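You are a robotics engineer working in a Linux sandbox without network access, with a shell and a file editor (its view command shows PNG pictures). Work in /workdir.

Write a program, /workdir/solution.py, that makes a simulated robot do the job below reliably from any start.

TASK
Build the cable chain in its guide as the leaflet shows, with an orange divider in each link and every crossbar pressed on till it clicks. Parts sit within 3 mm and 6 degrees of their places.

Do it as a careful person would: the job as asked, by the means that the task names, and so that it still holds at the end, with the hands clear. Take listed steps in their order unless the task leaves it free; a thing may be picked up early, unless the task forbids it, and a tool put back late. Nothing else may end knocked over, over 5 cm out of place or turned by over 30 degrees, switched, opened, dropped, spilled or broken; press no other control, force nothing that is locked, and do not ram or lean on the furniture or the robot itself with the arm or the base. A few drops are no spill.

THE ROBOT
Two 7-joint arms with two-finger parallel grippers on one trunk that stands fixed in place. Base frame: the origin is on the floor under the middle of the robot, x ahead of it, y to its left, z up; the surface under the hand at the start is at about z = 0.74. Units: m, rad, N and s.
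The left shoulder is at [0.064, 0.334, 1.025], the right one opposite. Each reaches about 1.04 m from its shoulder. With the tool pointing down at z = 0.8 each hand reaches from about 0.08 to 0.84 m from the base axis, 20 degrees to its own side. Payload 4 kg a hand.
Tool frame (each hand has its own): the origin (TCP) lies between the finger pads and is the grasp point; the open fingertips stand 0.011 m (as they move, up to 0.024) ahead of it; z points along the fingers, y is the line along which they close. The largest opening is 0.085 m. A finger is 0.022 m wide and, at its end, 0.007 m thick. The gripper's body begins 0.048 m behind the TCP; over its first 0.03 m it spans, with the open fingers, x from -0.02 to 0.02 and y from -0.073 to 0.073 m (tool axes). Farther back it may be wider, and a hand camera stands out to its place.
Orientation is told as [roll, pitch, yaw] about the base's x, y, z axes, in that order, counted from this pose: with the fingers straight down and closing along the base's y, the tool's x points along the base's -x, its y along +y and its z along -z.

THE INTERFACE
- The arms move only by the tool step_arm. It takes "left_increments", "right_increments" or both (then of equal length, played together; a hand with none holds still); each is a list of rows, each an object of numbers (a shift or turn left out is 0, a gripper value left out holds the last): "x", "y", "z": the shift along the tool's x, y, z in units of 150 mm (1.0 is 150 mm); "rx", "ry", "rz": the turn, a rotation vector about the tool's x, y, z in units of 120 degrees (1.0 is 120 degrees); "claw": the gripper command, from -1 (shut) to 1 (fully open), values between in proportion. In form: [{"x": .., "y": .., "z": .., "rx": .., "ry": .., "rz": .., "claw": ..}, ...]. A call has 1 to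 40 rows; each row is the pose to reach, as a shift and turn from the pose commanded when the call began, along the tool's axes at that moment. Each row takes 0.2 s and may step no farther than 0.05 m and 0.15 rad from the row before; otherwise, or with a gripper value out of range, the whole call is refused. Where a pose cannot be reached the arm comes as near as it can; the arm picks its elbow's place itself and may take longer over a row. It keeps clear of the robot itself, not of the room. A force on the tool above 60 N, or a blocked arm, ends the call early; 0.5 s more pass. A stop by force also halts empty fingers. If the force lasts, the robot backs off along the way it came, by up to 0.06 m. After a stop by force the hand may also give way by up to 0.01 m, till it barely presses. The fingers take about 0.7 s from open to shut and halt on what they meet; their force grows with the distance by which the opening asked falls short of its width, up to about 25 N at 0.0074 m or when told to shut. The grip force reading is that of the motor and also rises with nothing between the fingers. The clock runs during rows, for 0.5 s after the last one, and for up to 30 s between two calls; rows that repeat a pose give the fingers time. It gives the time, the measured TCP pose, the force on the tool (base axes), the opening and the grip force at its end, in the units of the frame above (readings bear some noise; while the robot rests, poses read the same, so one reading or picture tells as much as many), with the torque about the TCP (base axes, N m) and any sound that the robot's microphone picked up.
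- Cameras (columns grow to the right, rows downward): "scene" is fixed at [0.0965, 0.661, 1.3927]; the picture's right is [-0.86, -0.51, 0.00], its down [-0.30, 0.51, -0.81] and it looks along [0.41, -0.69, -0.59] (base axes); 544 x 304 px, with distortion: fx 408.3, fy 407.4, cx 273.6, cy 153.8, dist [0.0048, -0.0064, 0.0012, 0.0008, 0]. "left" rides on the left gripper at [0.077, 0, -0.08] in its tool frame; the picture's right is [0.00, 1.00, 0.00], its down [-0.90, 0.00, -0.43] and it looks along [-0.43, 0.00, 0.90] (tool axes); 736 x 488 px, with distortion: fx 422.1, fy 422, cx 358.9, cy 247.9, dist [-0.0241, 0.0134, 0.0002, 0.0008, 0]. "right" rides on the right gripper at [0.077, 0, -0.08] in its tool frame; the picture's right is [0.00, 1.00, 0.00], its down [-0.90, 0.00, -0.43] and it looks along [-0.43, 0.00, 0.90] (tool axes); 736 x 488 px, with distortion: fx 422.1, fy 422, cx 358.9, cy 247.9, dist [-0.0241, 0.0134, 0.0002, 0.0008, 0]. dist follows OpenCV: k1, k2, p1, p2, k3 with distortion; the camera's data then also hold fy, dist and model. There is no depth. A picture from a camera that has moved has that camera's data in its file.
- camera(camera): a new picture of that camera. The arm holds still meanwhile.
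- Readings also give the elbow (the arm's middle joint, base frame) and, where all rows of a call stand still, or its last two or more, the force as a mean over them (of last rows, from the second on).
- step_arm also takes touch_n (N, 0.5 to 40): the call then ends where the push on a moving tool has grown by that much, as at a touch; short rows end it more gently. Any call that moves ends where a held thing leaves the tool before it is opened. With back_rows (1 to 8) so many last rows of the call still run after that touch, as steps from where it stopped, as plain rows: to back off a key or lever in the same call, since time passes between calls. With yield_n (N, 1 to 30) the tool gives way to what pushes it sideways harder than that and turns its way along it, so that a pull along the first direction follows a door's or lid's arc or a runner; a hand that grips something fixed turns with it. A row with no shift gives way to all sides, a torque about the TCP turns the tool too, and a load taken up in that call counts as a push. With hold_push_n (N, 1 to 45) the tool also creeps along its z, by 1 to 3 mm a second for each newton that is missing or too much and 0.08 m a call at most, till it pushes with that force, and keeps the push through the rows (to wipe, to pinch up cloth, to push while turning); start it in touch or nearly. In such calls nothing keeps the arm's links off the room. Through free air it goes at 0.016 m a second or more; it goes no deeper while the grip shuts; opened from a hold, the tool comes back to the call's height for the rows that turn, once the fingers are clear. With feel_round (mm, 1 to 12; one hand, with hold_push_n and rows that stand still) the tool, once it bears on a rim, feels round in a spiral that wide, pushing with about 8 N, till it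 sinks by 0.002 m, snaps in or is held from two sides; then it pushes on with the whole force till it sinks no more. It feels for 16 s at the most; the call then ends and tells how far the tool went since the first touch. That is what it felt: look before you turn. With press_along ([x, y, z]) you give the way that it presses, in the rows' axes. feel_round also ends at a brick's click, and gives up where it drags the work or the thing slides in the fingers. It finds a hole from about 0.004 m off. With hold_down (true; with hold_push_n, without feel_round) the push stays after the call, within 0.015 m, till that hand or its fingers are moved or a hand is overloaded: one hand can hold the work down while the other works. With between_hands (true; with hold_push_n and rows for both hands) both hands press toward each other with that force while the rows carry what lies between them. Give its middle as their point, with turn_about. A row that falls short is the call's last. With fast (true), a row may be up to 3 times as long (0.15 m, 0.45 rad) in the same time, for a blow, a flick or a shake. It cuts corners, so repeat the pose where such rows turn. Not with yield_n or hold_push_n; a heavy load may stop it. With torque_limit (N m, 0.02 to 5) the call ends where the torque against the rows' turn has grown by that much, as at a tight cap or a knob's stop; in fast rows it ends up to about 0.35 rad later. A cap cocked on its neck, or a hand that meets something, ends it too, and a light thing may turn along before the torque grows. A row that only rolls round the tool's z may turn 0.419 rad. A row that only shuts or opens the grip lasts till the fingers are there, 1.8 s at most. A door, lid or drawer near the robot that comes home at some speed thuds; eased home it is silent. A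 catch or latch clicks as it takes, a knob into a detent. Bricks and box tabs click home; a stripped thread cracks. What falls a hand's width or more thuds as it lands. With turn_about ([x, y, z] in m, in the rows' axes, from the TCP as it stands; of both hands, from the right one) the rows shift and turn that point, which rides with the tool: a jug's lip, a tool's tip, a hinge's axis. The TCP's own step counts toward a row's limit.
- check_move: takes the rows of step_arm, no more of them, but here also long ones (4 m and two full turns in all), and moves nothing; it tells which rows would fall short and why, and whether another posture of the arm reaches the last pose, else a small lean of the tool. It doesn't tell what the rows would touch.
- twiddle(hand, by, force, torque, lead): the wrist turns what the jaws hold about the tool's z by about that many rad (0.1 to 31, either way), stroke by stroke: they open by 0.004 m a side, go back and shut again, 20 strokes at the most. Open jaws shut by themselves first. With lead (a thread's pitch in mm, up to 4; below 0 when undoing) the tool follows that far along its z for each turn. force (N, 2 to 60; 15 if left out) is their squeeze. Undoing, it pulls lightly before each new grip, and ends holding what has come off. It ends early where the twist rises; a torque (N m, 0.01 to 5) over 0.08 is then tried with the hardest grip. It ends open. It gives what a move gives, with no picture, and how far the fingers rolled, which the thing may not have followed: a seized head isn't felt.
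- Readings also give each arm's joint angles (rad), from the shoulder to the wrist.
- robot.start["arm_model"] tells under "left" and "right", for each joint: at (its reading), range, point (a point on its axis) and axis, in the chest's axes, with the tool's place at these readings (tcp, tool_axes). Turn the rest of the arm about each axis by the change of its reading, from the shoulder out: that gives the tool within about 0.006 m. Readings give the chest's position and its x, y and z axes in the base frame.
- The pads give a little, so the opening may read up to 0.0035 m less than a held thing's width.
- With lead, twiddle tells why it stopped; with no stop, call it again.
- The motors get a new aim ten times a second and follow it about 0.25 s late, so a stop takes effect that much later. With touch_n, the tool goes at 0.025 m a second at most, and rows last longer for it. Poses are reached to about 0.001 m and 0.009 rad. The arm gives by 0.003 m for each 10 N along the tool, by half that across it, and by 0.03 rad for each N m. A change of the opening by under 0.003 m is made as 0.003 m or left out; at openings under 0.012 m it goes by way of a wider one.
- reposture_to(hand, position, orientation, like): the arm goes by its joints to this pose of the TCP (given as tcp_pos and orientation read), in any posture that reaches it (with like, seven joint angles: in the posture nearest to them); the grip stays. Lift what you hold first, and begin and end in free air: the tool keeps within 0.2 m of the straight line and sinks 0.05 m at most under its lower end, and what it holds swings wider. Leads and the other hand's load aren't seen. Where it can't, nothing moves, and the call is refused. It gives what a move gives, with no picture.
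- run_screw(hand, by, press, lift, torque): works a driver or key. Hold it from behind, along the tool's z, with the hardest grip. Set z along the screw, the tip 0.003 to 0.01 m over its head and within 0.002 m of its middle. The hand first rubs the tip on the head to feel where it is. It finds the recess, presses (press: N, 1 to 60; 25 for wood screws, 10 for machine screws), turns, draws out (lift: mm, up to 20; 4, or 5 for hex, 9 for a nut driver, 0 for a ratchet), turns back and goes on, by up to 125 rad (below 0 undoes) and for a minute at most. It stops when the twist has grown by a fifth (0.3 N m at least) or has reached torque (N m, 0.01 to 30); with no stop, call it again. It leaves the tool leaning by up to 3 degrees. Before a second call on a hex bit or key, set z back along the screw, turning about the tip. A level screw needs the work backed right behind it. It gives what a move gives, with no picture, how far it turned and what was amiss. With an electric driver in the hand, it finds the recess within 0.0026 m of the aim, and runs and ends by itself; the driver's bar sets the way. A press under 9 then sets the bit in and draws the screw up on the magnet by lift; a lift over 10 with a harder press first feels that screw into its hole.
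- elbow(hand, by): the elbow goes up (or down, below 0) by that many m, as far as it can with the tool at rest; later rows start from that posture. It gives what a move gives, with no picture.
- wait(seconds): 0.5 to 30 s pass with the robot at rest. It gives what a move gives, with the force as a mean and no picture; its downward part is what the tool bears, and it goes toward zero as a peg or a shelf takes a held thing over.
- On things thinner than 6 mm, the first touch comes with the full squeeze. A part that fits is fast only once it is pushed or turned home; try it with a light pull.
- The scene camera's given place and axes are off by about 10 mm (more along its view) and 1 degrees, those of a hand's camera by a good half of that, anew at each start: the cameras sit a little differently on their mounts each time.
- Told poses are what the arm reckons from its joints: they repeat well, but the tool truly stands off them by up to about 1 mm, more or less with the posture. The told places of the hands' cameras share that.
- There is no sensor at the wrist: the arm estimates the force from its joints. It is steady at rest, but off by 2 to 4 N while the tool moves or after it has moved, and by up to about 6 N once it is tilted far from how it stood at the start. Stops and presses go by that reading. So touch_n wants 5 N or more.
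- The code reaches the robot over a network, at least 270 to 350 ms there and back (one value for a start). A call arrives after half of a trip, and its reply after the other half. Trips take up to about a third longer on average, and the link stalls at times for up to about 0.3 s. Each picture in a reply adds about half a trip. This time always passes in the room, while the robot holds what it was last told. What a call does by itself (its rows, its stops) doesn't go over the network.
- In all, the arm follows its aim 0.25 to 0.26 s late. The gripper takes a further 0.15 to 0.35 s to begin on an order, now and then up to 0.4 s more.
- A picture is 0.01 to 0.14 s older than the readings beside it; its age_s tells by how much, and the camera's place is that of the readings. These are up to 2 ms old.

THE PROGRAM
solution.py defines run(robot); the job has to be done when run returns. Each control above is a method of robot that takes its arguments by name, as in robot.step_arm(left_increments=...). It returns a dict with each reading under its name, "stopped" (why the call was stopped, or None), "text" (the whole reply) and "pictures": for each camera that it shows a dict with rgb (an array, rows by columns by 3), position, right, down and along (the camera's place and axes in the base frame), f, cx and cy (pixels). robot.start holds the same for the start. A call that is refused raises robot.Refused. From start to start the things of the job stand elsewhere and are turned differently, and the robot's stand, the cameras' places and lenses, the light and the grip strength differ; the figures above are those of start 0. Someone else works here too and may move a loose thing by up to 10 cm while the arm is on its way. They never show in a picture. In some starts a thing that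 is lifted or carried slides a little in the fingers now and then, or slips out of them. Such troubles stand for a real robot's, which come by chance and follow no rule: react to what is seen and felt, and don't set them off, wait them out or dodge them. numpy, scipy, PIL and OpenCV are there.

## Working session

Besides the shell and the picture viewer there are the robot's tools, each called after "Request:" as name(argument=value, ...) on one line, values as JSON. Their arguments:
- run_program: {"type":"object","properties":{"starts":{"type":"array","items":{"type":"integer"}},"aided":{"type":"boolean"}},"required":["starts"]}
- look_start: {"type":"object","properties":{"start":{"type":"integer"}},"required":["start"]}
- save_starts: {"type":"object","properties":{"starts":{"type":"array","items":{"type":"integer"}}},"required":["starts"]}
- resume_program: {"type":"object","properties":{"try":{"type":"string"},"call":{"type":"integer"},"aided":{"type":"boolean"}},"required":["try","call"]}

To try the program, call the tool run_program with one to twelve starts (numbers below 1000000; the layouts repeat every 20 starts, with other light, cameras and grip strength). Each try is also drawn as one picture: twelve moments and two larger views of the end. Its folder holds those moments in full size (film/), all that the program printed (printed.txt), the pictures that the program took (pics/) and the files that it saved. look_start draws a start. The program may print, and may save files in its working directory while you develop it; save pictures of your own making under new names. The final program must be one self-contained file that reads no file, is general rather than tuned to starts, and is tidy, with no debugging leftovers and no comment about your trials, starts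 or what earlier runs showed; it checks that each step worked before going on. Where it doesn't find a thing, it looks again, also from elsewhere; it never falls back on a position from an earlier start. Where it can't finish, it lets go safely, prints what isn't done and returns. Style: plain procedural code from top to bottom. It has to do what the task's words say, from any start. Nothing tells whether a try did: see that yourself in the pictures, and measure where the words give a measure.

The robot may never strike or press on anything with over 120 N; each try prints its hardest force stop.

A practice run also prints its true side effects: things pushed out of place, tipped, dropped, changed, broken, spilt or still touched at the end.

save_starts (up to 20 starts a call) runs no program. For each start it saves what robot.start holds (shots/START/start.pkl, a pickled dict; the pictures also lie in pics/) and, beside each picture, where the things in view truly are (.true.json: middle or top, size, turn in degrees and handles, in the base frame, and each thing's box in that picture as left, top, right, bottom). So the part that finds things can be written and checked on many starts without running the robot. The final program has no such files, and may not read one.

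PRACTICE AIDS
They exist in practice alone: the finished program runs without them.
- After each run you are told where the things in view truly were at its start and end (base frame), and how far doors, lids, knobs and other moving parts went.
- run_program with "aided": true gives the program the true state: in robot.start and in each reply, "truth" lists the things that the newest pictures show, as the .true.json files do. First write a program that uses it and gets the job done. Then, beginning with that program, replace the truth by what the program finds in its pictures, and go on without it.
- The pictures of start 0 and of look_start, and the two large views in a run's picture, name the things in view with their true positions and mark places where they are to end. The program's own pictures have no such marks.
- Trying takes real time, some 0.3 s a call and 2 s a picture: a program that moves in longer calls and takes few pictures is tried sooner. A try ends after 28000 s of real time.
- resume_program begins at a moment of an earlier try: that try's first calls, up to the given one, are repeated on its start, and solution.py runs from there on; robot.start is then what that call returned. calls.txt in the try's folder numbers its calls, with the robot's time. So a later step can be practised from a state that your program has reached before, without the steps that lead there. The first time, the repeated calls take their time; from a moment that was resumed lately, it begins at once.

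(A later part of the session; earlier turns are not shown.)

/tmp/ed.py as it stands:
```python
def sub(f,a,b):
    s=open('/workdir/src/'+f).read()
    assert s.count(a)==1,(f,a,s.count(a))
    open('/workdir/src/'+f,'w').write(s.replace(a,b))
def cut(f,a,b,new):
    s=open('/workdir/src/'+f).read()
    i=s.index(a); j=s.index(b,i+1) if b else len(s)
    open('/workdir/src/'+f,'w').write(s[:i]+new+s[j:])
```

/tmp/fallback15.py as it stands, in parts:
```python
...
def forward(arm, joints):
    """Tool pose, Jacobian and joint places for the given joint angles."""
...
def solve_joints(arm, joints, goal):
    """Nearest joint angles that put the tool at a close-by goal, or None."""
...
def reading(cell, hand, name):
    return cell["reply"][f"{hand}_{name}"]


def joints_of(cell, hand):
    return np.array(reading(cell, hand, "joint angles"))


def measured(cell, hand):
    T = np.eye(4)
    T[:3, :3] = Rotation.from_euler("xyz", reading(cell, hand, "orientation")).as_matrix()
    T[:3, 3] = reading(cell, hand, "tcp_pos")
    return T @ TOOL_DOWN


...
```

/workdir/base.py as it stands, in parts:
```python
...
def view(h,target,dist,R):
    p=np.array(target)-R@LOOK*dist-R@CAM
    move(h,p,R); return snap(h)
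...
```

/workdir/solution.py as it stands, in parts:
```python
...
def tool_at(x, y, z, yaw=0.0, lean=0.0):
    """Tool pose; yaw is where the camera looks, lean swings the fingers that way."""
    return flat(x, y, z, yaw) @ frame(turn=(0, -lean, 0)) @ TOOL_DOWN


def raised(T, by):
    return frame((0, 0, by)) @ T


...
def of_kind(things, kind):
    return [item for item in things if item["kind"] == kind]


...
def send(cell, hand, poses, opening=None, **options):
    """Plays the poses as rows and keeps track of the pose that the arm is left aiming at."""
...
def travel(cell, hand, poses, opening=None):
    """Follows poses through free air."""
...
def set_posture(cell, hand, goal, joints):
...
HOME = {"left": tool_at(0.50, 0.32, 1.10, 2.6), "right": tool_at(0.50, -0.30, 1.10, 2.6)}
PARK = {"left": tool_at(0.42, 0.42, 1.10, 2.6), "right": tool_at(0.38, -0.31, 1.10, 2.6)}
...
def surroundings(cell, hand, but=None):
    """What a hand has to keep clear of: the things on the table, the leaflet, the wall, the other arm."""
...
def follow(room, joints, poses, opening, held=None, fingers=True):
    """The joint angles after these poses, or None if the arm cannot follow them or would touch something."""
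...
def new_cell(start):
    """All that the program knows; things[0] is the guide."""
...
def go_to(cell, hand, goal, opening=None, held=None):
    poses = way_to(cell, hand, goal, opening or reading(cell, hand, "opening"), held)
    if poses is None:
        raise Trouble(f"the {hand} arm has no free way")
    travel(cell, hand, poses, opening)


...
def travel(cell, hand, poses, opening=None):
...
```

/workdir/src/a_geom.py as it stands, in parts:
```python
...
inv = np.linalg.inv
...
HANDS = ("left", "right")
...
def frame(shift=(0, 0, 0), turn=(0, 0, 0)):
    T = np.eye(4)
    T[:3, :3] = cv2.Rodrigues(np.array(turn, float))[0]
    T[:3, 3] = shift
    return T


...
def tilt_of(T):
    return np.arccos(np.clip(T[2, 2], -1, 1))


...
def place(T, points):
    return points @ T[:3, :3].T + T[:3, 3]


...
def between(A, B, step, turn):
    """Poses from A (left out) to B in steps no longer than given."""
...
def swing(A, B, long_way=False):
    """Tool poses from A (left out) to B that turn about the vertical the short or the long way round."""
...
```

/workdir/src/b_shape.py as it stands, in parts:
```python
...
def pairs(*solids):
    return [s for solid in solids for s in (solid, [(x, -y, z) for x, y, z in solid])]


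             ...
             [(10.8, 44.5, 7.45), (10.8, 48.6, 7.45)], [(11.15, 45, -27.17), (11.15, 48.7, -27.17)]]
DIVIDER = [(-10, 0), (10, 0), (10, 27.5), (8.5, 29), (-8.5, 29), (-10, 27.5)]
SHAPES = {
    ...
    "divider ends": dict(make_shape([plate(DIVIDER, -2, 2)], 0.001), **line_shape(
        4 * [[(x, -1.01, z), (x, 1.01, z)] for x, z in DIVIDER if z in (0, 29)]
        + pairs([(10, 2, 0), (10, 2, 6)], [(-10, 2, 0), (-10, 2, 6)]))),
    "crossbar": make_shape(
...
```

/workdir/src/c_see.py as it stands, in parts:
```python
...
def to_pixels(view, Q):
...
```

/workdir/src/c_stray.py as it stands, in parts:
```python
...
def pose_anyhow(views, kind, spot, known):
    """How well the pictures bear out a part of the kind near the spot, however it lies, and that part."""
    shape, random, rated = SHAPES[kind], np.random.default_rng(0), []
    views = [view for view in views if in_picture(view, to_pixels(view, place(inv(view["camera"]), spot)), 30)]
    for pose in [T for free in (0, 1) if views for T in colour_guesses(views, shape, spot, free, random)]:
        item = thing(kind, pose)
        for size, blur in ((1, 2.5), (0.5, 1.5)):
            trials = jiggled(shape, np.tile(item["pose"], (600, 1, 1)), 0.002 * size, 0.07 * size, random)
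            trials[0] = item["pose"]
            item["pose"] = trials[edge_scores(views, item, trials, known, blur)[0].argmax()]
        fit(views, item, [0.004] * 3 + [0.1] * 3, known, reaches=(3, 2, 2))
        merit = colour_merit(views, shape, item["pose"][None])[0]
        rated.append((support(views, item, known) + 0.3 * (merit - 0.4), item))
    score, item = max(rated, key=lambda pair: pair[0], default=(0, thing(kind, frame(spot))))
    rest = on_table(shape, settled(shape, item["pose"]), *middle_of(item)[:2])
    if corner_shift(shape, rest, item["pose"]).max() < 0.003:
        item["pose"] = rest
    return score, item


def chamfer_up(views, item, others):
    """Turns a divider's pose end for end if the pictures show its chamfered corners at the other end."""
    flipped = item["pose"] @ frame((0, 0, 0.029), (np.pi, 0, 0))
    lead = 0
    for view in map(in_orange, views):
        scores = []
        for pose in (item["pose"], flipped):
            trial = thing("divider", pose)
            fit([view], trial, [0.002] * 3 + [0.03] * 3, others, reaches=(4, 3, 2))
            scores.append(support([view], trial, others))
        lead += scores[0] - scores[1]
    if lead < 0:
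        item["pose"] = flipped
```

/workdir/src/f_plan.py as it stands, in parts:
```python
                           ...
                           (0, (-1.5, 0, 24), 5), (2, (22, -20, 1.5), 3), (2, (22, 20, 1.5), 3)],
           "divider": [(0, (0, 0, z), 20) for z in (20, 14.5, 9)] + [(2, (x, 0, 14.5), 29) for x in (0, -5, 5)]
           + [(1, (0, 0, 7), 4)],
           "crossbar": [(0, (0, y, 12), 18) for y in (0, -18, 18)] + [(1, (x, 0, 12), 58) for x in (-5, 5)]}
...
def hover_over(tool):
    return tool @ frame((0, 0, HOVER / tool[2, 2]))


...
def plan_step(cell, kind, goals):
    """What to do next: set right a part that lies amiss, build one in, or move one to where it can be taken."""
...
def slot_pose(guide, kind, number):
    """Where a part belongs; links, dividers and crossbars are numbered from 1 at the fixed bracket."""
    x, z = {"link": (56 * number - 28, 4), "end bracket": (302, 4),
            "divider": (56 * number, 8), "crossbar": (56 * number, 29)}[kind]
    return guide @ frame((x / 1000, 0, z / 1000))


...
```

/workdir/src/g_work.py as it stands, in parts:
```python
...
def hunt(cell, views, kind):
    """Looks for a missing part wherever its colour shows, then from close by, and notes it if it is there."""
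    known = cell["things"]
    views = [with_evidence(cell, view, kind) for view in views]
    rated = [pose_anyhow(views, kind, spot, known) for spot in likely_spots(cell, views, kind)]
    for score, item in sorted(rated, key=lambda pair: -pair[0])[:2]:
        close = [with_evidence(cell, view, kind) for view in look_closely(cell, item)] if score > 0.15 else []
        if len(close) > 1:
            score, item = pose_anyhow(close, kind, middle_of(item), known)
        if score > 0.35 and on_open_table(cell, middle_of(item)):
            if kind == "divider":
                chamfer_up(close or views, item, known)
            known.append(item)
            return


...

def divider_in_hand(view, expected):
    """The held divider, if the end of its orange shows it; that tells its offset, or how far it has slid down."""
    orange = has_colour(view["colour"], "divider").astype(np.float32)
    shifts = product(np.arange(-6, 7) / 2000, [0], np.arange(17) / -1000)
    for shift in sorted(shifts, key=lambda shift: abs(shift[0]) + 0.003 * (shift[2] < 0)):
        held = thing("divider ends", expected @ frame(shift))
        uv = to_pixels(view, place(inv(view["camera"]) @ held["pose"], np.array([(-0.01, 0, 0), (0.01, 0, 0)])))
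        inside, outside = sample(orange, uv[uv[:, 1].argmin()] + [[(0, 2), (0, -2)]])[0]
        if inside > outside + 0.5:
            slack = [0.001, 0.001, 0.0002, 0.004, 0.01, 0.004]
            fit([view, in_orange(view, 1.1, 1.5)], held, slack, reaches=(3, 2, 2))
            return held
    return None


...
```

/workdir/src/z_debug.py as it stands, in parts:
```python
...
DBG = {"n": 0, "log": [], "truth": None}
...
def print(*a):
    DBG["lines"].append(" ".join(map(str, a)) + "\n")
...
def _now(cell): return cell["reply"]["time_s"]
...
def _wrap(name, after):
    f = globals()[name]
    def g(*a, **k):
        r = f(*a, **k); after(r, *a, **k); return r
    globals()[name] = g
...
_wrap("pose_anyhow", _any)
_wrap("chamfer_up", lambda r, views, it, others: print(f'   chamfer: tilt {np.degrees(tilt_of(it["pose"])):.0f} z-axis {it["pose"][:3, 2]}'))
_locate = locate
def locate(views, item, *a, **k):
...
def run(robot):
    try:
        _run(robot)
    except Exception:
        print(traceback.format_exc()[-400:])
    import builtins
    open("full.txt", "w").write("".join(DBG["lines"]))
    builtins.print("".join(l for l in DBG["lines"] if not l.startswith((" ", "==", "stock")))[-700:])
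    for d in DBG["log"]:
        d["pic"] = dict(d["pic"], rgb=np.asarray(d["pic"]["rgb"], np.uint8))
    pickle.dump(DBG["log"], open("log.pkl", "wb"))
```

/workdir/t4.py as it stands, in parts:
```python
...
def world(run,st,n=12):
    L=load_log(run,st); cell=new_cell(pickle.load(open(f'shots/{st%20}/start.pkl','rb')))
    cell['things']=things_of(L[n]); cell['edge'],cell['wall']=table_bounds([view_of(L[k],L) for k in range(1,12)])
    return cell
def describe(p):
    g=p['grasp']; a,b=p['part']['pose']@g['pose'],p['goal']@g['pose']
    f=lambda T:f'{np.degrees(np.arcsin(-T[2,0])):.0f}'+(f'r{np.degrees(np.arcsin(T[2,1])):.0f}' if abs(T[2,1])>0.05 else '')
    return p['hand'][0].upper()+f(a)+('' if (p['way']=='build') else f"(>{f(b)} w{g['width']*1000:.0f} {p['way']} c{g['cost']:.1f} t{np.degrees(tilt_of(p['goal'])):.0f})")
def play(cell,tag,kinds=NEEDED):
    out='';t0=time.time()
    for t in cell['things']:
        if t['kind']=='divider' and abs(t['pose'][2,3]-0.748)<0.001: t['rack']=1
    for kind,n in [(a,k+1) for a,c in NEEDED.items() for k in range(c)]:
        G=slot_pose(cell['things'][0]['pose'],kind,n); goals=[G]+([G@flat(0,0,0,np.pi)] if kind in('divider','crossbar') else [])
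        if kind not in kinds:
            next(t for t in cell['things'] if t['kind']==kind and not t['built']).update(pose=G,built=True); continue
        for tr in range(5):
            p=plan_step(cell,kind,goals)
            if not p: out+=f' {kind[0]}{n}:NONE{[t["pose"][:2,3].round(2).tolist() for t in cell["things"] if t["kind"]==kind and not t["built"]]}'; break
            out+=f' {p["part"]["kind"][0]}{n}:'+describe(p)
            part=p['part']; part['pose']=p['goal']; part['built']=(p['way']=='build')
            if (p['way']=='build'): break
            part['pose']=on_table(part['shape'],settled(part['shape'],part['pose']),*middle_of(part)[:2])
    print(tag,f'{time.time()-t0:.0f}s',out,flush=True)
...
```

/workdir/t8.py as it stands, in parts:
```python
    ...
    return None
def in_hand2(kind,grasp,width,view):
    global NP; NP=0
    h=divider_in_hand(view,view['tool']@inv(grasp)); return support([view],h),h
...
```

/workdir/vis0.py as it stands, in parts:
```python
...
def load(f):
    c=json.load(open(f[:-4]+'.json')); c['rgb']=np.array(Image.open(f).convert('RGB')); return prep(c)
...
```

```bash
cd /workdir && cat > /tmp/e1.py <<'E'
exec(open('/tmp/ed.py').read())
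sub('b_shape.py','DIVIDER = [(-10, 0), (10, 0), (10, 27.5), (8.5, 29), (-8.5, 29), (-10, 27.5)]','DIVIDER = [(-8.5, 0), (8.5, 0), (10, 1.5), (10, 28.5), (8.5, 30), (-8.5, 30), (-10, 28.5), (-10, 1.5)]')
sub('b_shape.py','if z in (0, 29)]','if z in (1.5, 30)]')
sub('b_shape.py','pairs([(10, 2, 0), (10, 2, 6)], [(-10, 2, 0), (-10, 2, 6)])','pairs([(10, 2, 1.5), (10, 2, 7.5)], [(-10, 2, 1.5), (-10, 2, 7.5)])')
cut('c_stray.py','def chamfer_up',None,'')
s=open('/workdir/src/c_stray.py').read().rstrip()+'\n'; open('/workdir/src/c_stray.py','w').write(s)
sub('c_stray.py','''        item["pose"] = rest
''','''        item["pose"] = rest
    if kind == "divider" and tilt_of(item["pose"]) > np.pi / 2:
        # a divider's two ends are alike
        item["pose"] = item["pose"] @ frame((0, 0, 0.03), (np.pi, 0, 0))
''')
sub('g_work.py','''            if kind == "divider":
                chamfer_up(close or views, item, known)
''','')
sub('g_work.py','''        uv = to_pixels(view, place(inv(view["camera"]) @ held["pose"], np.array([(-0.01, 0, 0), (0.01, 0, 0)])))''','''        uv = to_pixels(view, place(inv(view["camera"]) @ held["pose"], held["shape"]["hull"] * (1, 0, 1)))''')
sub('f_plan.py','for z in (20, 14.5, 9)] + [(2, (x, 0, 14.5), 29) for x in (0, -5, 5)]','for z in (21, 15, 9)] + [(2, (x, 0, 15), 30) for x in (0, -5, 5)]')
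sub('f_plan.py','+ [(1, (0, 0, 7), 4)],','+ [(1, (0, 0, 8), 4)],')
sub('z_debug.py','''_wrap("chamfer_up", lambda r, views, it, others: print(f'   chamfer: tilt {np.degrees(tilt_of(it["pose"])):.0f} z-axis {it["pose"][:3, 2]}'))
''','''DBG["moves"] = []
def _cmd(r, cell, name, **a):
    DBG["moves"].append(dict(name=name, args=a, stopped=r, t=_now(cell), text=cell["reply"]["text"] if r else "", **{h: (joints_of(cell, h), measured(cell, h), reading(cell, h, "elbow")) for h in HANDS}))
_wrap("command", _cmd)
''')
sub('z_debug.py','''    pickle.dump(DBG["log"], open("log.pkl", "wb"))''','''    pickle.dump(DBG["log"], open("log.pkl", "wb"))
    pickle.dump(DBG["moves"], open("moves.pkl", "wb"))''')
s=open('/workdir/t8.py').read(); a=s.index('def divider_in_hand'); b=s.index('def in_hand2'); open('/workdir/t8.py','w').write(s[:a]+s[b:])
E
python /tmp/e1.py; python t8.py | tail -6
cat > /tmp/s.py <<'E'
import sys; sys.path.insert(0,'/workdir')
from t4 import *
cell=world(18,65,44)
G=slot_pose(cell['things'][0]['pose'],'end bracket',1)
p=plan_step(cell,'end bracket',[G]); print(describe(p),len(p['approach']),len(p['carry']),p['posture'])
arm=cell['arms'][p['hand']]; q=p['posture']; pick=p['part']['pose']@p['grasp']['pose']
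for i,T in enumerate(p['approach']+swing(hover_over(pick),pick)+swing(pick,p['lifted'])+p['carry']):
    q=solve_joints(arm,q,T); P=forward(arm,q)[2]
    if i%4==0: print(i,T[:3,3],q.round(2),P[3],P[5])
print(i,T[:3,3],q.round(2),P[3],P[5])
E
python /tmp/s.py
```

```text
017_start53/l 83 divider [  1.4  -0.1   2.4  -0.  -15.   -0. ] [ -0.   -0.4 -14.   -0.   -0.5  -0. ] 0.64 0
45 [[  0.414  -0.842  -0.373 -14.037  -0.006  -0.563  -0.088]
 [  0.623  -0.358  -0.119  -0.101  -0.004  -0.499  -0.083]
 [  0.705   0.292   0.036  -0.025  -0.     -0.217  -0.001]
 [  0.825   1.023   0.241   0.022   0.004   0.155   0.036]
 [  0.873   1.733   0.333   0.132   0.008   0.404   0.073]]
R-0(>-0 w4 move c0.0 t0) 16 11 [ 0.305  0.31   0.348  1.326 -0.105  1.524 -0.509]
0 [ 0.512 -0.298  1.084] [ 0.29  0.34  0.32  1.33 -0.11  1.49 -0.38] [ 0.198 -0.296  1.421] [ 0.512 -0.298  1.394]
4 [ 0.558 -0.289  1.022] [ 0.21  0.48  0.21  1.32 -0.1   1.36  0.13] [ 0.251 -0.296  1.399] [ 0.558 -0.289  1.331]
8 [ 0.604 -0.28   0.959] [ 0.13  0.63  0.08  1.26 -0.05  1.26  0.62] [ 0.305 -0.303  1.366] [ 0.604 -0.28   1.269]
12 [ 0.65  -0.271  0.896] [ 0.07  0.8  -0.05  1.15  0.04  1.2   1.09] [ 0.36  -0.313  1.32 ] [ 0.65  -0.271  1.206]
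16 [ 0.684 -0.265  0.817] [ 0.04  0.97 -0.13  1.06  0.12  1.12  1.44] [ 0.407 -0.32   1.263] [ 0.684 -0.265  1.126]
20 [ 0.649 -0.265  0.831] [ 0.04  0.87 -0.14  1.22  0.12  1.05  1.43] [ 0.382 -0.323  1.296] [ 0.649 -0.265  1.14 ]
24 [ 0.556 -0.165  0.831] [ 0.24  0.74 -0.14  1.52  0.12  0.89  1.21] [ 0.335 -0.27   1.338] [ 0.557 -0.165  1.14 ]
28 [ 0.479 -0.033  0.831] [ 0.54  0.72 -0.13  1.56  0.11  0.87  0.92] [ 0.3   -0.194  1.342] [ 0.479 -0.033  1.14 ]
30 [0.46  0.    0.831] [ 0.61  0.73 -0.12  1.54  0.11  0.88  0.84] [ 0.291 -0.174  1.34 ] [0.46 0.   1.14]
```

```bash
cd /workdir && python - <<'E'
s=open('t4.py').read()
s=s.replace("    return cell\ndef describe","""    for t in cell['things']:
        if t['kind']=='divider' and abs(t['pose'][2,3]-0.748)<0.001 and tilt_of(t['pose'])<0.1 and not t['built']: t['rack']=of_kind(cell['things'],'rack')[0]
    return cell
def describe""")
open('t4.py','w').write(s)
E
python /tmp/s.py
cat > /tmp/body.py <<'E'
def run(robot):
    import builtins
    s = robot.start
    builtins.print(s["right_tcp_pos"], s["right_orientation"], s["right_joint angles"], s["right_elbow"], s["stopped"])
E
cp /tmp/body.py solution.py
```

```text
R-45 16 11 [ 0.864  0.586  1.468  1.346 -0.588  1.702 -0.045]
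0 [ 0.514 -0.267  1.084] [ 0.95  0.61  1.47  1.38 -0.61  1.62 -0.05] [ 0.213 -0.136  1.366] [ 0.501 -0.26   1.393]
4 [ 0.571 -0.136  1.018] [ 1.16  0.75  1.39  1.43 -0.73  1.31 -0.03] [ 0.187 -0.067  1.327] [ 0.497 -0.12   1.319]
8 [ 0.627 -0.005  0.953] [ 1.23  0.92  1.26  1.38 -0.89  1.01  0.06] [ 0.183 -0.015  1.275] [ 0.495 -0.012  1.233]
12 [0.683 0.126 0.888] [ 1.19  1.09  1.09  1.22 -1.08  0.71  0.22] [0.208 0.016 1.213] [0.508 0.069 1.137]
16 [0.745 0.235 0.818] [ 1.05  1.33  0.98  0.86 -1.2   0.55  0.3 ] [0.27  0.022 1.121] [0.554 0.128 1.036]
20 [0.783 0.256 0.829] [ 0.93  1.43  1.11  0.49 -1.11  0.7   0.02] [ 0.317 -0.002  1.079] [0.591 0.149 1.048]
24 [0.736 0.105 0.829] [ 0.7   1.05  0.5   1.26 -1.57  0.62  1.56] [ 0.345 -0.099  1.231] [ 0.598 -0.066  1.048]
28 [ 0.688 -0.047  0.829] [ 0.37  0.99  0.46  1.39 -1.45  1.06  2.08] [ 0.392 -0.206  1.252] [ 0.625 -0.256  1.048]
31 [ 0.653 -0.16   0.829] [ 0.16  1.04  0.48  1.28 -1.23  1.39  2.29] [ 0.421 -0.28   1.236] [ 0.652 -0.379  1.048]
```

Request:
resume_program(try="018_start65", call=185)

```text
start 65: the program ran to its end; ended at 509 s after 0 calls; force stops 0; side effects: chain end is still touched; picture: runs/019_start65/film.png
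truly, at the start (base frame, m): chain link middle [0.529, 0.082, 0.757], turned 100.0 degrees; divider middle [0.517, -0.272, 0.763], turned -87.0 degrees; chain link middle [0.567, 0.276, 0.757], turned 77.0 degrees; divider middle [0.559, -0.27, 0.763], turned -87.0 degrees; chain link middle [0.502, -0.024, 0.757], turned 174.0 degrees; divider middle [0.601, -0.268, 0.763], turned -87.0 degrees; chain link middle [0.472, -0.132, 0.757], turned 132.0 degrees; divider middle [0.643, -0.266, 0.763], turned -87.0 degrees; chain link middle [0.72, 0.04, 0.757], turned 99.0 degrees; divider middle [0.685, -0.264, 0.763], turned -87.0 degrees; end bracket middle [0.779, 0.255, 0.757], turned -151.0 degrees; crossbar middle [0.62, -0.353, 0.747], turned 68.0 degrees; crossbar middle [0.448, -0.294, 0.747], turned 21.0 degrees; crossbar middle [0.482, -0.399, 0.747], turned -33.0 degrees; crossbar middle [0.745, -0.398, 0.747], turned -52.0 degrees; crossbar middle [0.735, -0.187, 0.747], turned 162.0 degrees
truly, at the end (base frame, m): chain link middle [0.654, 0.0, 0.761], turned -90.0 degrees; divider middle [0.517, -0.272, 0.763], turned -87.0 degrees; chain link middle [0.653, 0.112, 0.761], turned -90.0 degrees; divider middle [0.559, -0.27, 0.763], turned -87.0 degrees; chain link middle [0.654, -0.056, 0.761], turned -90.0 degrees; divider middle [0.601, -0.268, 0.763], turned -87.0 degrees; chain link middle [0.654, -0.112, 0.761], turned -90.0 degrees; divider middle [0.643, -0.266, 0.763], turned -87.0 degrees; chain link middle [0.653, 0.056, 0.761], turned -90.0 degrees; end bracket middle [0.649, -0.144, 0.818], turned -88.0 degrees; crossbar middle [0.62, -0.353, 0.747], turned 68.0 degrees; crossbar middle [0.448, -0.294, 0.747], turned 21.0 degrees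; crossbar middle [0.482, -0.399, 0.747], turned -33.0 degrees; crossbar middle [0.745, -0.398, 0.747], turned -52.0 degrees; crossbar middle [0.735, -0.187, 0.747], turned 162.0 degrees; divider rest middle [0.601, -0.268, 0.748], turned -87.0 degrees
[0.6505, -0.1486, 0.8325] [0.011, 0.77, -1.55] [-0.281, 1.047, -0.45, 1.264, -0.469, 0.97, 1.911] [0.4069, -0.4361, 1.2371] stopped in row 12 (right hand): the arm was blocked (upper arm on something outside); the commanded pose is now the measured one
```

```bash
cd /workdir && cat > /tmp/body.py <<'E'
def run(robot):
    cell = dict(new_cell(robot.start), robot=robot)
    for hand, y in (("right", -0.3), ("left", 0.22)):
        start = cell["aim"][hand]
        travel(cell, hand, swing(start, frame((0.5, y, 1.1) - start[:3, 3]) @ start))
        set_posture(cell, hand, HOME[hand], cell["postures"][hand][0])
        go_to(cell, hand, PARK[hand])
    rng = np.random.default_rng(1)
    cell["wall"] = -0.47
    for hand in ("right", "left"):
        room = surroundings(cell, hand)
        n = 0
        while n < (14 if hand == "right" else 6):
            post = cell["postures"][hand][rng.integers(len(cell["postures"][hand]))]
            A, B = [tool_at(rng.uniform(0.38, 0.62), rng.uniform(-0.25, 0.25), 0.93, rng.uniform(-3.14, 3.14), lean) for lean in [rng.choice([0, -0.78, 0.78, 0.4])] * 2]
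            poses = swing(HOME[hand], A) + swing(A, B)
            if follow(room, post, poses, 0.085) is None: continue
            n += 1
            for size in (2, 18) if n < 5 else (2,):
                try:
                    set_posture(cell, hand, HOME[hand], post)
                    if n < 5 and size == 2: send(cell, hand, [HOME[hand]] * 10)
                    k = 0
                    for k in range(0, len(poses) if size == 2 else done, size):
                        if send(cell, hand, poses[k:min(k + size, 999 if size == 2 else done)]) or reading(cell, hand, "elbow")[1] < -0.38: break
                    done = k + size
                    up = raised(cell["aim"][hand], 0.15)
                    send(cell, hand, swing(cell["aim"][hand], up))
                except Trouble as t:
                    print(t)
        set_posture(cell, hand, HOME[hand], cell["postures"][hand][0])
        go_to(cell, hand, PARK[hand])
    pickle.dump(DBG["moves"], open("moves.pkl", "wb"))
    import builtins; builtins.print(DBG["lines"], [m["stopped"][:70] for m in DBG["moves"] if m["stopped"]])
E
cat src/[a-z]*.py /tmp/body.py > solution.py
```

```text
(no output)
```

Request:
run_program(starts=[1], aided=true)

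```text
start 1: the program ran to its end; ended at 592 s after 320 calls; force stops 0; side effects: none; picture: runs/020_start1/film.png
truly, at the start (base frame, m): chain link middle [0.527, 0.176, 0.757], turned 133.0 degrees; divider middle [0.506, -0.388, 0.763], turned -88.0 degrees; chain link middle [0.784, 0.081, 0.757], turned -79.0 degrees; divider middle [0.548, -0.387, 0.763], turned -88.0 degrees; chain link middle [0.526, -0.151, 0.757], turned 50.0 degrees; divider middle [0.59, -0.385, 0.763], turned -88.0 degrees; chain link middle [0.527, -0.021, 0.757], turned -163.0 degrees; divider middle [0.632, -0.384, 0.763], turned -88.0 degrees; chain link middle [0.561, -0.271, 0.757], turned -18.0 degrees; divider middle [0.674, -0.382, 0.763], turned -88.0 degrees; end bracket middle [0.698, 0.247, 0.757], turned -160.0 degrees; crossbar middle [0.567, -0.462, 0.747], turned 86.0 degrees; crossbar middle [0.473, -0.529, 0.747], turned -165.0 degrees; crossbar middle [0.737, -0.406, 0.747], turned -157.0 degrees; crossbar middle [0.653, -0.275, 0.748], turned -18.0 degrees; crossbar middle [0.9, -0.516, 0.747], turned 54.0 degrees
truly, at the end (base frame, m): chain link middle [0.527, 0.176, 0.757], turned 133.0 degrees; chain link middle [0.784, 0.081, 0.757], turned -79.0 degrees; divider middle [0.548, -0.387, 0.763], turned -88.0 degrees; chain link middle [0.526, -0.151, 0.757], turned 50.0 degrees; divider middle [0.59, -0.385, 0.763], turned -88.0 degrees; chain link middle [0.527, -0.021, 0.757], turned -163.0 degrees; divider middle [0.632, -0.384, 0.763], turned -88.0 degrees; chain link middle [0.561, -0.271, 0.757], turned -18.0 degrees; divider middle [0.674, -0.382, 0.763], turned -88.0 degrees; end bracket middle [0.698, 0.247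, 0.757], turned -160.0 degrees; crossbar middle [0.567, -0.462, 0.747], turned 86.0 degrees; crossbar middle [0.473, -0.529, 0.747], turned -165.0 degrees; crossbar middle [0.737, -0.406, 0.747], turned -157.0 degrees; crossbar middle [0.653, -0.275, 0.748], turned -18.0 degrees; oak sample middle [0.558, 0.34, 0.748], turned -4.0 degrees; divider rest middle [0.59, -0.385, 0.748], turned -88.0 degrees
[] []
```

```bash
cd /workdir && cat > k2.py <<'E'
from lib import *
M=pickle.load(open('runs/020_start1/moves.pkl','rb'))
cell=new_cell(pickle.load(open('shots/1/start.pkl','rb')))
D=[]
for a,b in zip(M,M[1:]):
    if b['name']!='step_arm': D.append(None); continue
    h=[k for k in HANDS if k+'_increments' in b['args']][0]; arm=cell['arms'][h]; rows=b['args'][h+'_increments']
    q0,q1=a[h][0],b[h][0]; T0=forward(arm,q0)[0]; q=q0
    for r in rows:
        T=T0@frame(np.array([r['x'],r['y'],r['z']])*0.15,np.array([r['rx'],r['ry'],r['rz']])*np.radians(120))
        for U in between(forward(arm,q)[0],T,0.01,0.04): q=solve_joints(arm,q,U)
    J=forward(arm,q1)[1]; n=np.linalg.svd(J)[2][-1]; n*=np.sign(n[2])
    D.append(dict(h=h,q0=q0,q1=q1,q=q,n=n,rows=len(rows),e=n@(q1-q),dt=b['t']-a['t'],T0=T0,T1=forward(arm,q1)[0],el=(forward(arm,q1)[2][3]-forward(arm,q)[2][3])))
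if __name__=='__main__':
  for d in D[6:int(sys.argv[1])]:
    if d is None: print('--'); continue
    print(d['h'][0],d['rows'],f"{d['dt']:.1f}",d['q1'].round(2),'dq',(d['q1']-d['q0']).round(2),'null err',round(d['e'],3),(d['el']*1000).round(0))
E
python k2.py 75
```

```text
Traceback (most recent call last):
  File "/workdir/k2.py", line 11, in <module>
    for U in between(forward(arm,q)[0],T,0.01,0.04): q=solve_joints(arm,q,U)
                                                       ~~~~~~~~~~~~^^^^^^^^^
  File "<string>", line 788, in solve_joints
  File "<string>", line 774, in forward
TypeError: unsupported operand type(s) for -: 'NoneType' and 'float'
```

```bash
cd /workdir && sed -i 's/for U in between(forward(arm,q)\[0\],T,0.01,0.04): q=solve_joints(arm,q,U)/for U in between(forward(arm,q)[0],T,0.01,0.04): qq=solve_joints(arm,q,U); q=q if qq is None else qq/' k2.py && python k2.py 75
```

```text
r 10 2.8 [ 0.7   0.4   1.    1.34 -0.33  1.58 -0.29] dq [ 0. -0.  0.  0.  0.  0.  0.] null err -0.0 [-1. -0.  0.]
r 2 1.2 [ 0.88  0.36  1.07  1.5  -0.26  1.36 -0.52] dq [ 0.18 -0.04  0.07  0.16  0.07 -0.22 -0.23] null err -0.012 [-2. -4.  2.]
r 2 1.2 [ 1.06  0.39  1.14  1.61 -0.19  1.19 -0.77] dq [ 0.18  0.03  0.08  0.12  0.07 -0.17 -0.26] null err -0.008 [ 0.  1. -0.]
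r 2 1.4 [ 1.18  0.48  1.22  1.68 -0.16  1.1  -1.  ] dq [ 0.12  0.09  0.07  0.06  0.03 -0.1  -0.22] null err -0.007 [-0. -2.  1.]
r 2 1.2 [ 1.25  0.65  1.28  1.68 -0.18  1.08 -1.18] dq [ 0.06  0.16  0.06  0.   -0.02 -0.02 -0.18] null err 0.023 [ 1.  3. -3.]
r 2 1.2 [ 1.26  0.82  1.29  1.64 -0.21  1.13 -1.36] dq [ 0.01  0.18  0.02 -0.05 -0.02  0.05 -0.18] null err -0.006 [-1.  0. -0.]
r 2 1.2 [ 1.23  1.    1.29  1.53 -0.23  1.25 -1.53] dq [-0.03  0.18 -0.   -0.1  -0.03  0.12 -0.16] null err -0.002 [-0. -0.  0.]
r 2 1.2 [ 1.25  1.09  1.27  1.4  -0.24  1.37 -1.63] dq [ 0.02  0.09 -0.02 -0.13 -0.01  0.12 -0.1 ] null err -0.009 [ 1. -1.  0.]
r 2 1.3 [ 1.32  1.13  1.25  1.27 -0.26  1.45 -1.65] dq [ 0.07  0.03 -0.02 -0.13 -0.02  0.08 -0.02] null err 0.02 [-2.  1. -1.]
r 1 1.0 [ 1.34  1.14  1.23  1.18 -0.26  1.5  -1.67] dq [ 0.02  0.01 -0.02 -0.08 -0.    0.05 -0.02] null err -0.01 [ 1. -1.  2.]
r 4 1.7 [ 1.28  0.98  1.3   0.92 -0.16  1.79 -1.56] dq [-0.06 -0.16  0.07 -0.26  0.11  0.29  0.12] null err 0.008 [-1.  0.  0.]
--
r 17 4.2 [ 1.34  1.14  1.23  1.19 -0.26  1.5  -1.68] dq [ 0.64  0.74  0.23 -0.15  0.07 -0.08 -1.39] null err -0.009 [-0. -0.  1.]
r 4 1.8 [ 1.28  0.97  1.3   0.93 -0.15  1.78 -1.56] dq [-0.06 -0.17  0.07 -0.26  0.11  0.29  0.12] null err 0.009 [ 0. -1.  1.]
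--
r 10 2.8 [ 0.3   0.31  0.34  1.33 -0.1   1.52 -0.51] dq [ 0.  0.  0.  0.  0.  0. -0.] null err -0.0 [ 1.  0. -0.]
r 2 1.2 [ 0.31  0.3   0.27  1.4  -0.08  1.45 -0.3 ] dq [ 0.02 -0.01 -0.07  0.07  0.03 -0.07  0.21] null err -0.005 [-1.  0.  0.]
r 2 1.2 [ 0.32  0.29  0.21  1.46 -0.06  1.39 -0.09] dq [ 0.01 -0.   -0.07  0.06  0.02 -0.06  0.21] null err -0.004 [ 1. -0. -0.]
r 2 1.4 [ 0.32  0.29  0.14  1.52 -0.04  1.33  0.12] dq [ 0.01  0.   -0.06  0.06  0.02 -0.06  0.21] null err -0.004 [-0. -0.  0.]
r 2 1.2 [ 0.33  0.3   0.08  1.57 -0.02  1.27  0.32] dq [ 0.01  0.01 -0.07  0.05  0.02 -0.06  0.21] null err -0.005 [ 0. -0. -0.]
r 2 1.2 [0.34 0.31 0.01 1.62 0.   1.21 0.53] dq [ 0.01  0.01 -0.07  0.04  0.02 -0.06  0.21] null err -0.004 [-0. -0.  0.]
r 2 1.3 [ 0.34  0.33 -0.06  1.66  0.02  1.16  0.74] dq [ 0.    0.02 -0.07  0.04  0.02 -0.06  0.21] null err -0.003 [-0. -0.  0.]
r 2 1.2 [ 0.34  0.36 -0.13  1.69  0.05  1.1   0.93] dq [ 0.    0.03 -0.07  0.03  0.03 -0.05  0.19] null err -0.005 [ 0. -0. -0.]
r 2 1.3 [ 0.34  0.39 -0.2   1.71  0.09  1.05  1.12] dq [ 0.    0.03 -0.07  0.03  0.04 -0.05  0.19] null err -0.005 [-0. -1.  0.]
r 2 1.2 [ 0.35  0.43 -0.27  1.73  0.14  1.    1.31] dq [ 0.01  0.04 -0.07  0.02  0.05 -0.05  0.19] null err -0.004 [ 1.  0. -0.]
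r 2 1.3 [ 0.42  0.45 -0.21  1.69  0.11  1.02  1.04] dq [ 0.08  0.02  0.06 -0.04 -0.03  0.02 -0.27] null err -0.004 [ 1. -1. -0.]
r 2 1.2 [ 0.5   0.47 -0.15  1.65  0.08  1.03  0.77] dq [ 0.08  0.02  0.06 -0.04 -0.03  0.01 -0.27] null err -0.004 [-0. -1.  0.]
r 2 1.2 [ 0.59  0.49 -0.06  1.61  0.03  1.05  0.51] dq [ 0.09  0.02  0.09 -0.04 -0.05  0.02 -0.26] null err 0.038 [-2.  3.  0.]
r 2 1.2 [ 0.66  0.52  0.    1.56 -0.01  1.07  0.25] dq [ 0.07  0.03  0.06 -0.05 -0.03  0.02 -0.26] null err -0.006 [ 0. -1.  0.]
r 2 1.2 [ 0.72  0.55  0.07  1.5  -0.04  1.09 -0.02] dq [ 0.07  0.03  0.06 -0.05 -0.03  0.03 -0.27] null err -0.005 [ 0.  1. -0.]
r 2 1.3 [ 0.78  0.57  0.13  1.45 -0.08  1.12 -0.28] dq [ 0.06  0.03  0.06 -0.05 -0.04  0.03 -0.26] null err -0.005 [-0. -1.  0.]
r 2 1.2 [ 0.84  0.61  0.19  1.4  -0.12  1.14 -0.54] dq [ 0.06  0.03  0.06 -0.05 -0.04  0.02 -0.26] null err -0.002 [ 0. -1.  0.]
r 2 1.3 [ 0.89  0.64  0.26  1.34 -0.17  1.18 -0.8 ] dq [ 0.05  0.04  0.06 -0.06 -0.04  0.03 -0.26] null err -0.006 [ 0. -1.  0.]
r 4 1.6 [ 0.87  0.56  0.26  0.99 -0.14  1.6  -0.84] dq [-0.02 -0.08  0.01 -0.36  0.03  0.43 -0.03] null err -0.015 [ 0. -1.  0.]
--
r 18 4.4 [ 0.35  0.43 -0.26  1.73  0.13  1.    1.31] dq [ 0.05  0.12 -0.61  0.4   0.24 -0.52  1.82] null err -0.043 [ 3. -2. -1.]
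r 16 4.0 [ 0.9   0.65  0.27  1.33 -0.17  1.19 -0.8 ] dq [ 0.54  0.22  0.53 -0.4  -0.3   0.19 -2.11] null err 0.011 [ 1.  1. -1.]
r 4 1.7 [ 0.88  0.57  0.27  0.98 -0.14  1.61 -0.83] dq [-0.02 -0.08  0.   -0.36  0.03  0.43 -0.03] null err -0.018 [-0. -2.  1.]
--
r 10 2.8 [ 0.86  0.55  1.4   1.35 -0.55  1.68 -0.08] dq [ 0.  0. -0.  0.  0.  0.  0.] null err -0.002 [-0.  0.  0.]
r 2 1.2 [ 0.91  0.55  1.32  1.43 -0.52  1.56  0.1 ] dq [ 0.05 -0.01 -0.09  0.08  0.02 -0.11  0.18] null err -0.019 [ 1. -2.  1.]
r 2 1.3 [ 0.95  0.55  1.24  1.5  -0.52  1.46  0.31] dq [ 0.04  0.01 -0.08  0.07 -0.   -0.11  0.2 ] null err 0.012 [-1.  1. -0.]
r 2 1.3 [ 0.97  0.57  1.15  1.56 -0.53  1.36  0.51] dq [ 0.02  0.02 -0.09  0.05 -0.01 -0.1   0.2 ] null err 0.011 [ 0.  1. -1.]
r 2 1.3 [ 0.97  0.59  1.03  1.59 -0.52  1.27  0.71] dq [-0.    0.02 -0.12  0.04  0.   -0.09  0.2 ] null err -0.022 [ 1. -2.  1.]
r 2 1.2 [ 0.98  0.63  0.94  1.61 -0.54  1.18  0.92] dq [ 0.01  0.04 -0.09  0.02 -0.01 -0.08  0.21] null err 0.023 [-1.  3. -2.]
r 2 1.2 [ 1.03  0.68  0.86  1.48 -0.52  1.23  1.  ] dq [ 0.05  0.05 -0.08 -0.12  0.01  0.04  0.08] null err -0.002 [ 0.  0. -0.]
r 2 1.2 [ 1.05  0.75  0.78  1.32 -0.52  1.28  1.08] dq [ 0.02  0.07 -0.08 -0.17  0.01  0.06  0.08] null err 0.003 [-0.  1. -0.]
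r 2 1.3 [ 1.04  0.83  0.68  1.1  -0.49  1.36  1.17] dq [-0.01  0.08 -0.1  -0.22  0.03  0.08  0.09] null err -0.034 [ 2. -4.  2.]
r 2 1.4 [ 1.03  0.96  0.62  0.8  -0.5   1.5   1.26] dq [-0.01  0.13 -0.05 -0.3  -0.01  0.14  0.09] null err 0.022 [-1.  1. -1.]
r 4 3.0 [ 0.83  1.05  0.41  0.03 -0.4   2.06  1.04] dq [-0.2   0.09 -0.21 -0.77  0.09  0.56 -0.22] null err -0.246 [ 14.  -4. -11.]
--
r 18 4.6 [ 1.02  0.96  0.62  0.79 -0.49  1.5   1.26] dq [ 0.17  0.41 -0.77 -0.56  0.05 -0.17  1.35] null err 0.004 [-0.  1. -1.]
r 4 3.1 [ 0.83  1.04  0.47  0.04 -0.47  2.06  1.05] dq [-0.2   0.09 -0.15 -0.75  0.03  0.55 -0.21] null err -0.151 [11. -4. -8.]
--
r 10 2.9 [-0.19  0.33 -0.38  1.31  0.12  1.52 -0.71] dq [0. 0. 0. 0. 0. 0. 0.] null err 0.0 [0. 0. 0.]
r 2 1.2 [-0.14  0.46 -0.4   1.32  0.09  1.5  -0.69] dq [ 0.06  0.13 -0.02  0.01 -0.02 -0.02  0.02] null err 0.011 [ 1.  2. -0.]
r 2 1.2 [-0.07  0.61 -0.42  1.29  0.08  1.5  -0.65] dq [ 0.06  0.15 -0.02 -0.03 -0.01 -0.    0.04] null err 0.011 [-1.  1.  1.]
r 2 1.2 [ 0.01  0.8  -0.43  1.19  0.08  1.54 -0.62] dq [ 0.08  0.18 -0.01 -0.1   0.    0.04  0.03] null err 0.009 [ 0.  2. -0.]
r 2 1.3 [ 0.    0.75 -0.43  1.28 -0.    1.44 -0.83] dq [-0.01 -0.05  0.01  0.09 -0.09 -0.11 -0.22] null err -0.031 [ 1. -3. -1.]
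r 2 1.2 [ 0.01  0.69 -0.39  1.39 -0.1   1.31 -1.03] dq [ 0.01 -0.06  0.03  0.11 -0.1  -0.13 -0.2 ] null err 0.009 [-0.  1.  0.]
r 2 1.2 [ 0.04  0.62 -0.36  1.51 -0.2   1.16 -1.22] dq [ 0.03 -0.07  0.04  0.12 -0.09 -0.15 -0.19] null err 0.006 [-0.  0.  0.]
r 4 1.6 [ 0.04  0.5  -0.38  1.21 -0.21  1.56 -1.34] dq [ 0.   -0.12 -0.03 -0.31 -0.01  0.4  -0.12] null err -0.019 [-1. -2.  1.]
--
r 12 3.3 [ 0.03  0.62 -0.36  1.52 -0.2   1.16 -1.22] dq [ 0.22  0.29  0.02  0.21 -0.32 -0.37 -0.5 ] null err 0.008 [ 0.  1. -0.]
r 4 1.6 [ 0.05  0.49 -0.35  1.21 -0.22  1.56 -1.33] dq [ 0.02 -0.13  0.01 -0.3  -0.03  0.4  -0.11] null err 0.025 [-3.  3.  1.]
--
r 2 1.2 [ 0.82  0.55  1.3   1.36 -0.52  1.61  0.14] dq [-0.03 -0.01 -0.11  0.02  0.02 -0.07  0.23] null err -0.019 [-2. -3.  2.]
r 2 1.2 [ 0.78  0.56  1.22  1.36 -0.52  1.57  0.39] dq [-0.04  0.02 -0.08  0.    0.   -0.04  0.25] null err 0.021 [ 3.  2. -2.]
r 2 1.2 [ 0.74  0.56  1.11  1.38 -0.5   1.5   0.62] dq [-0.04  0.   -0.1   0.01  0.02 -0.06  0.22] null err -0.02 [-2. -2.  2.]
```

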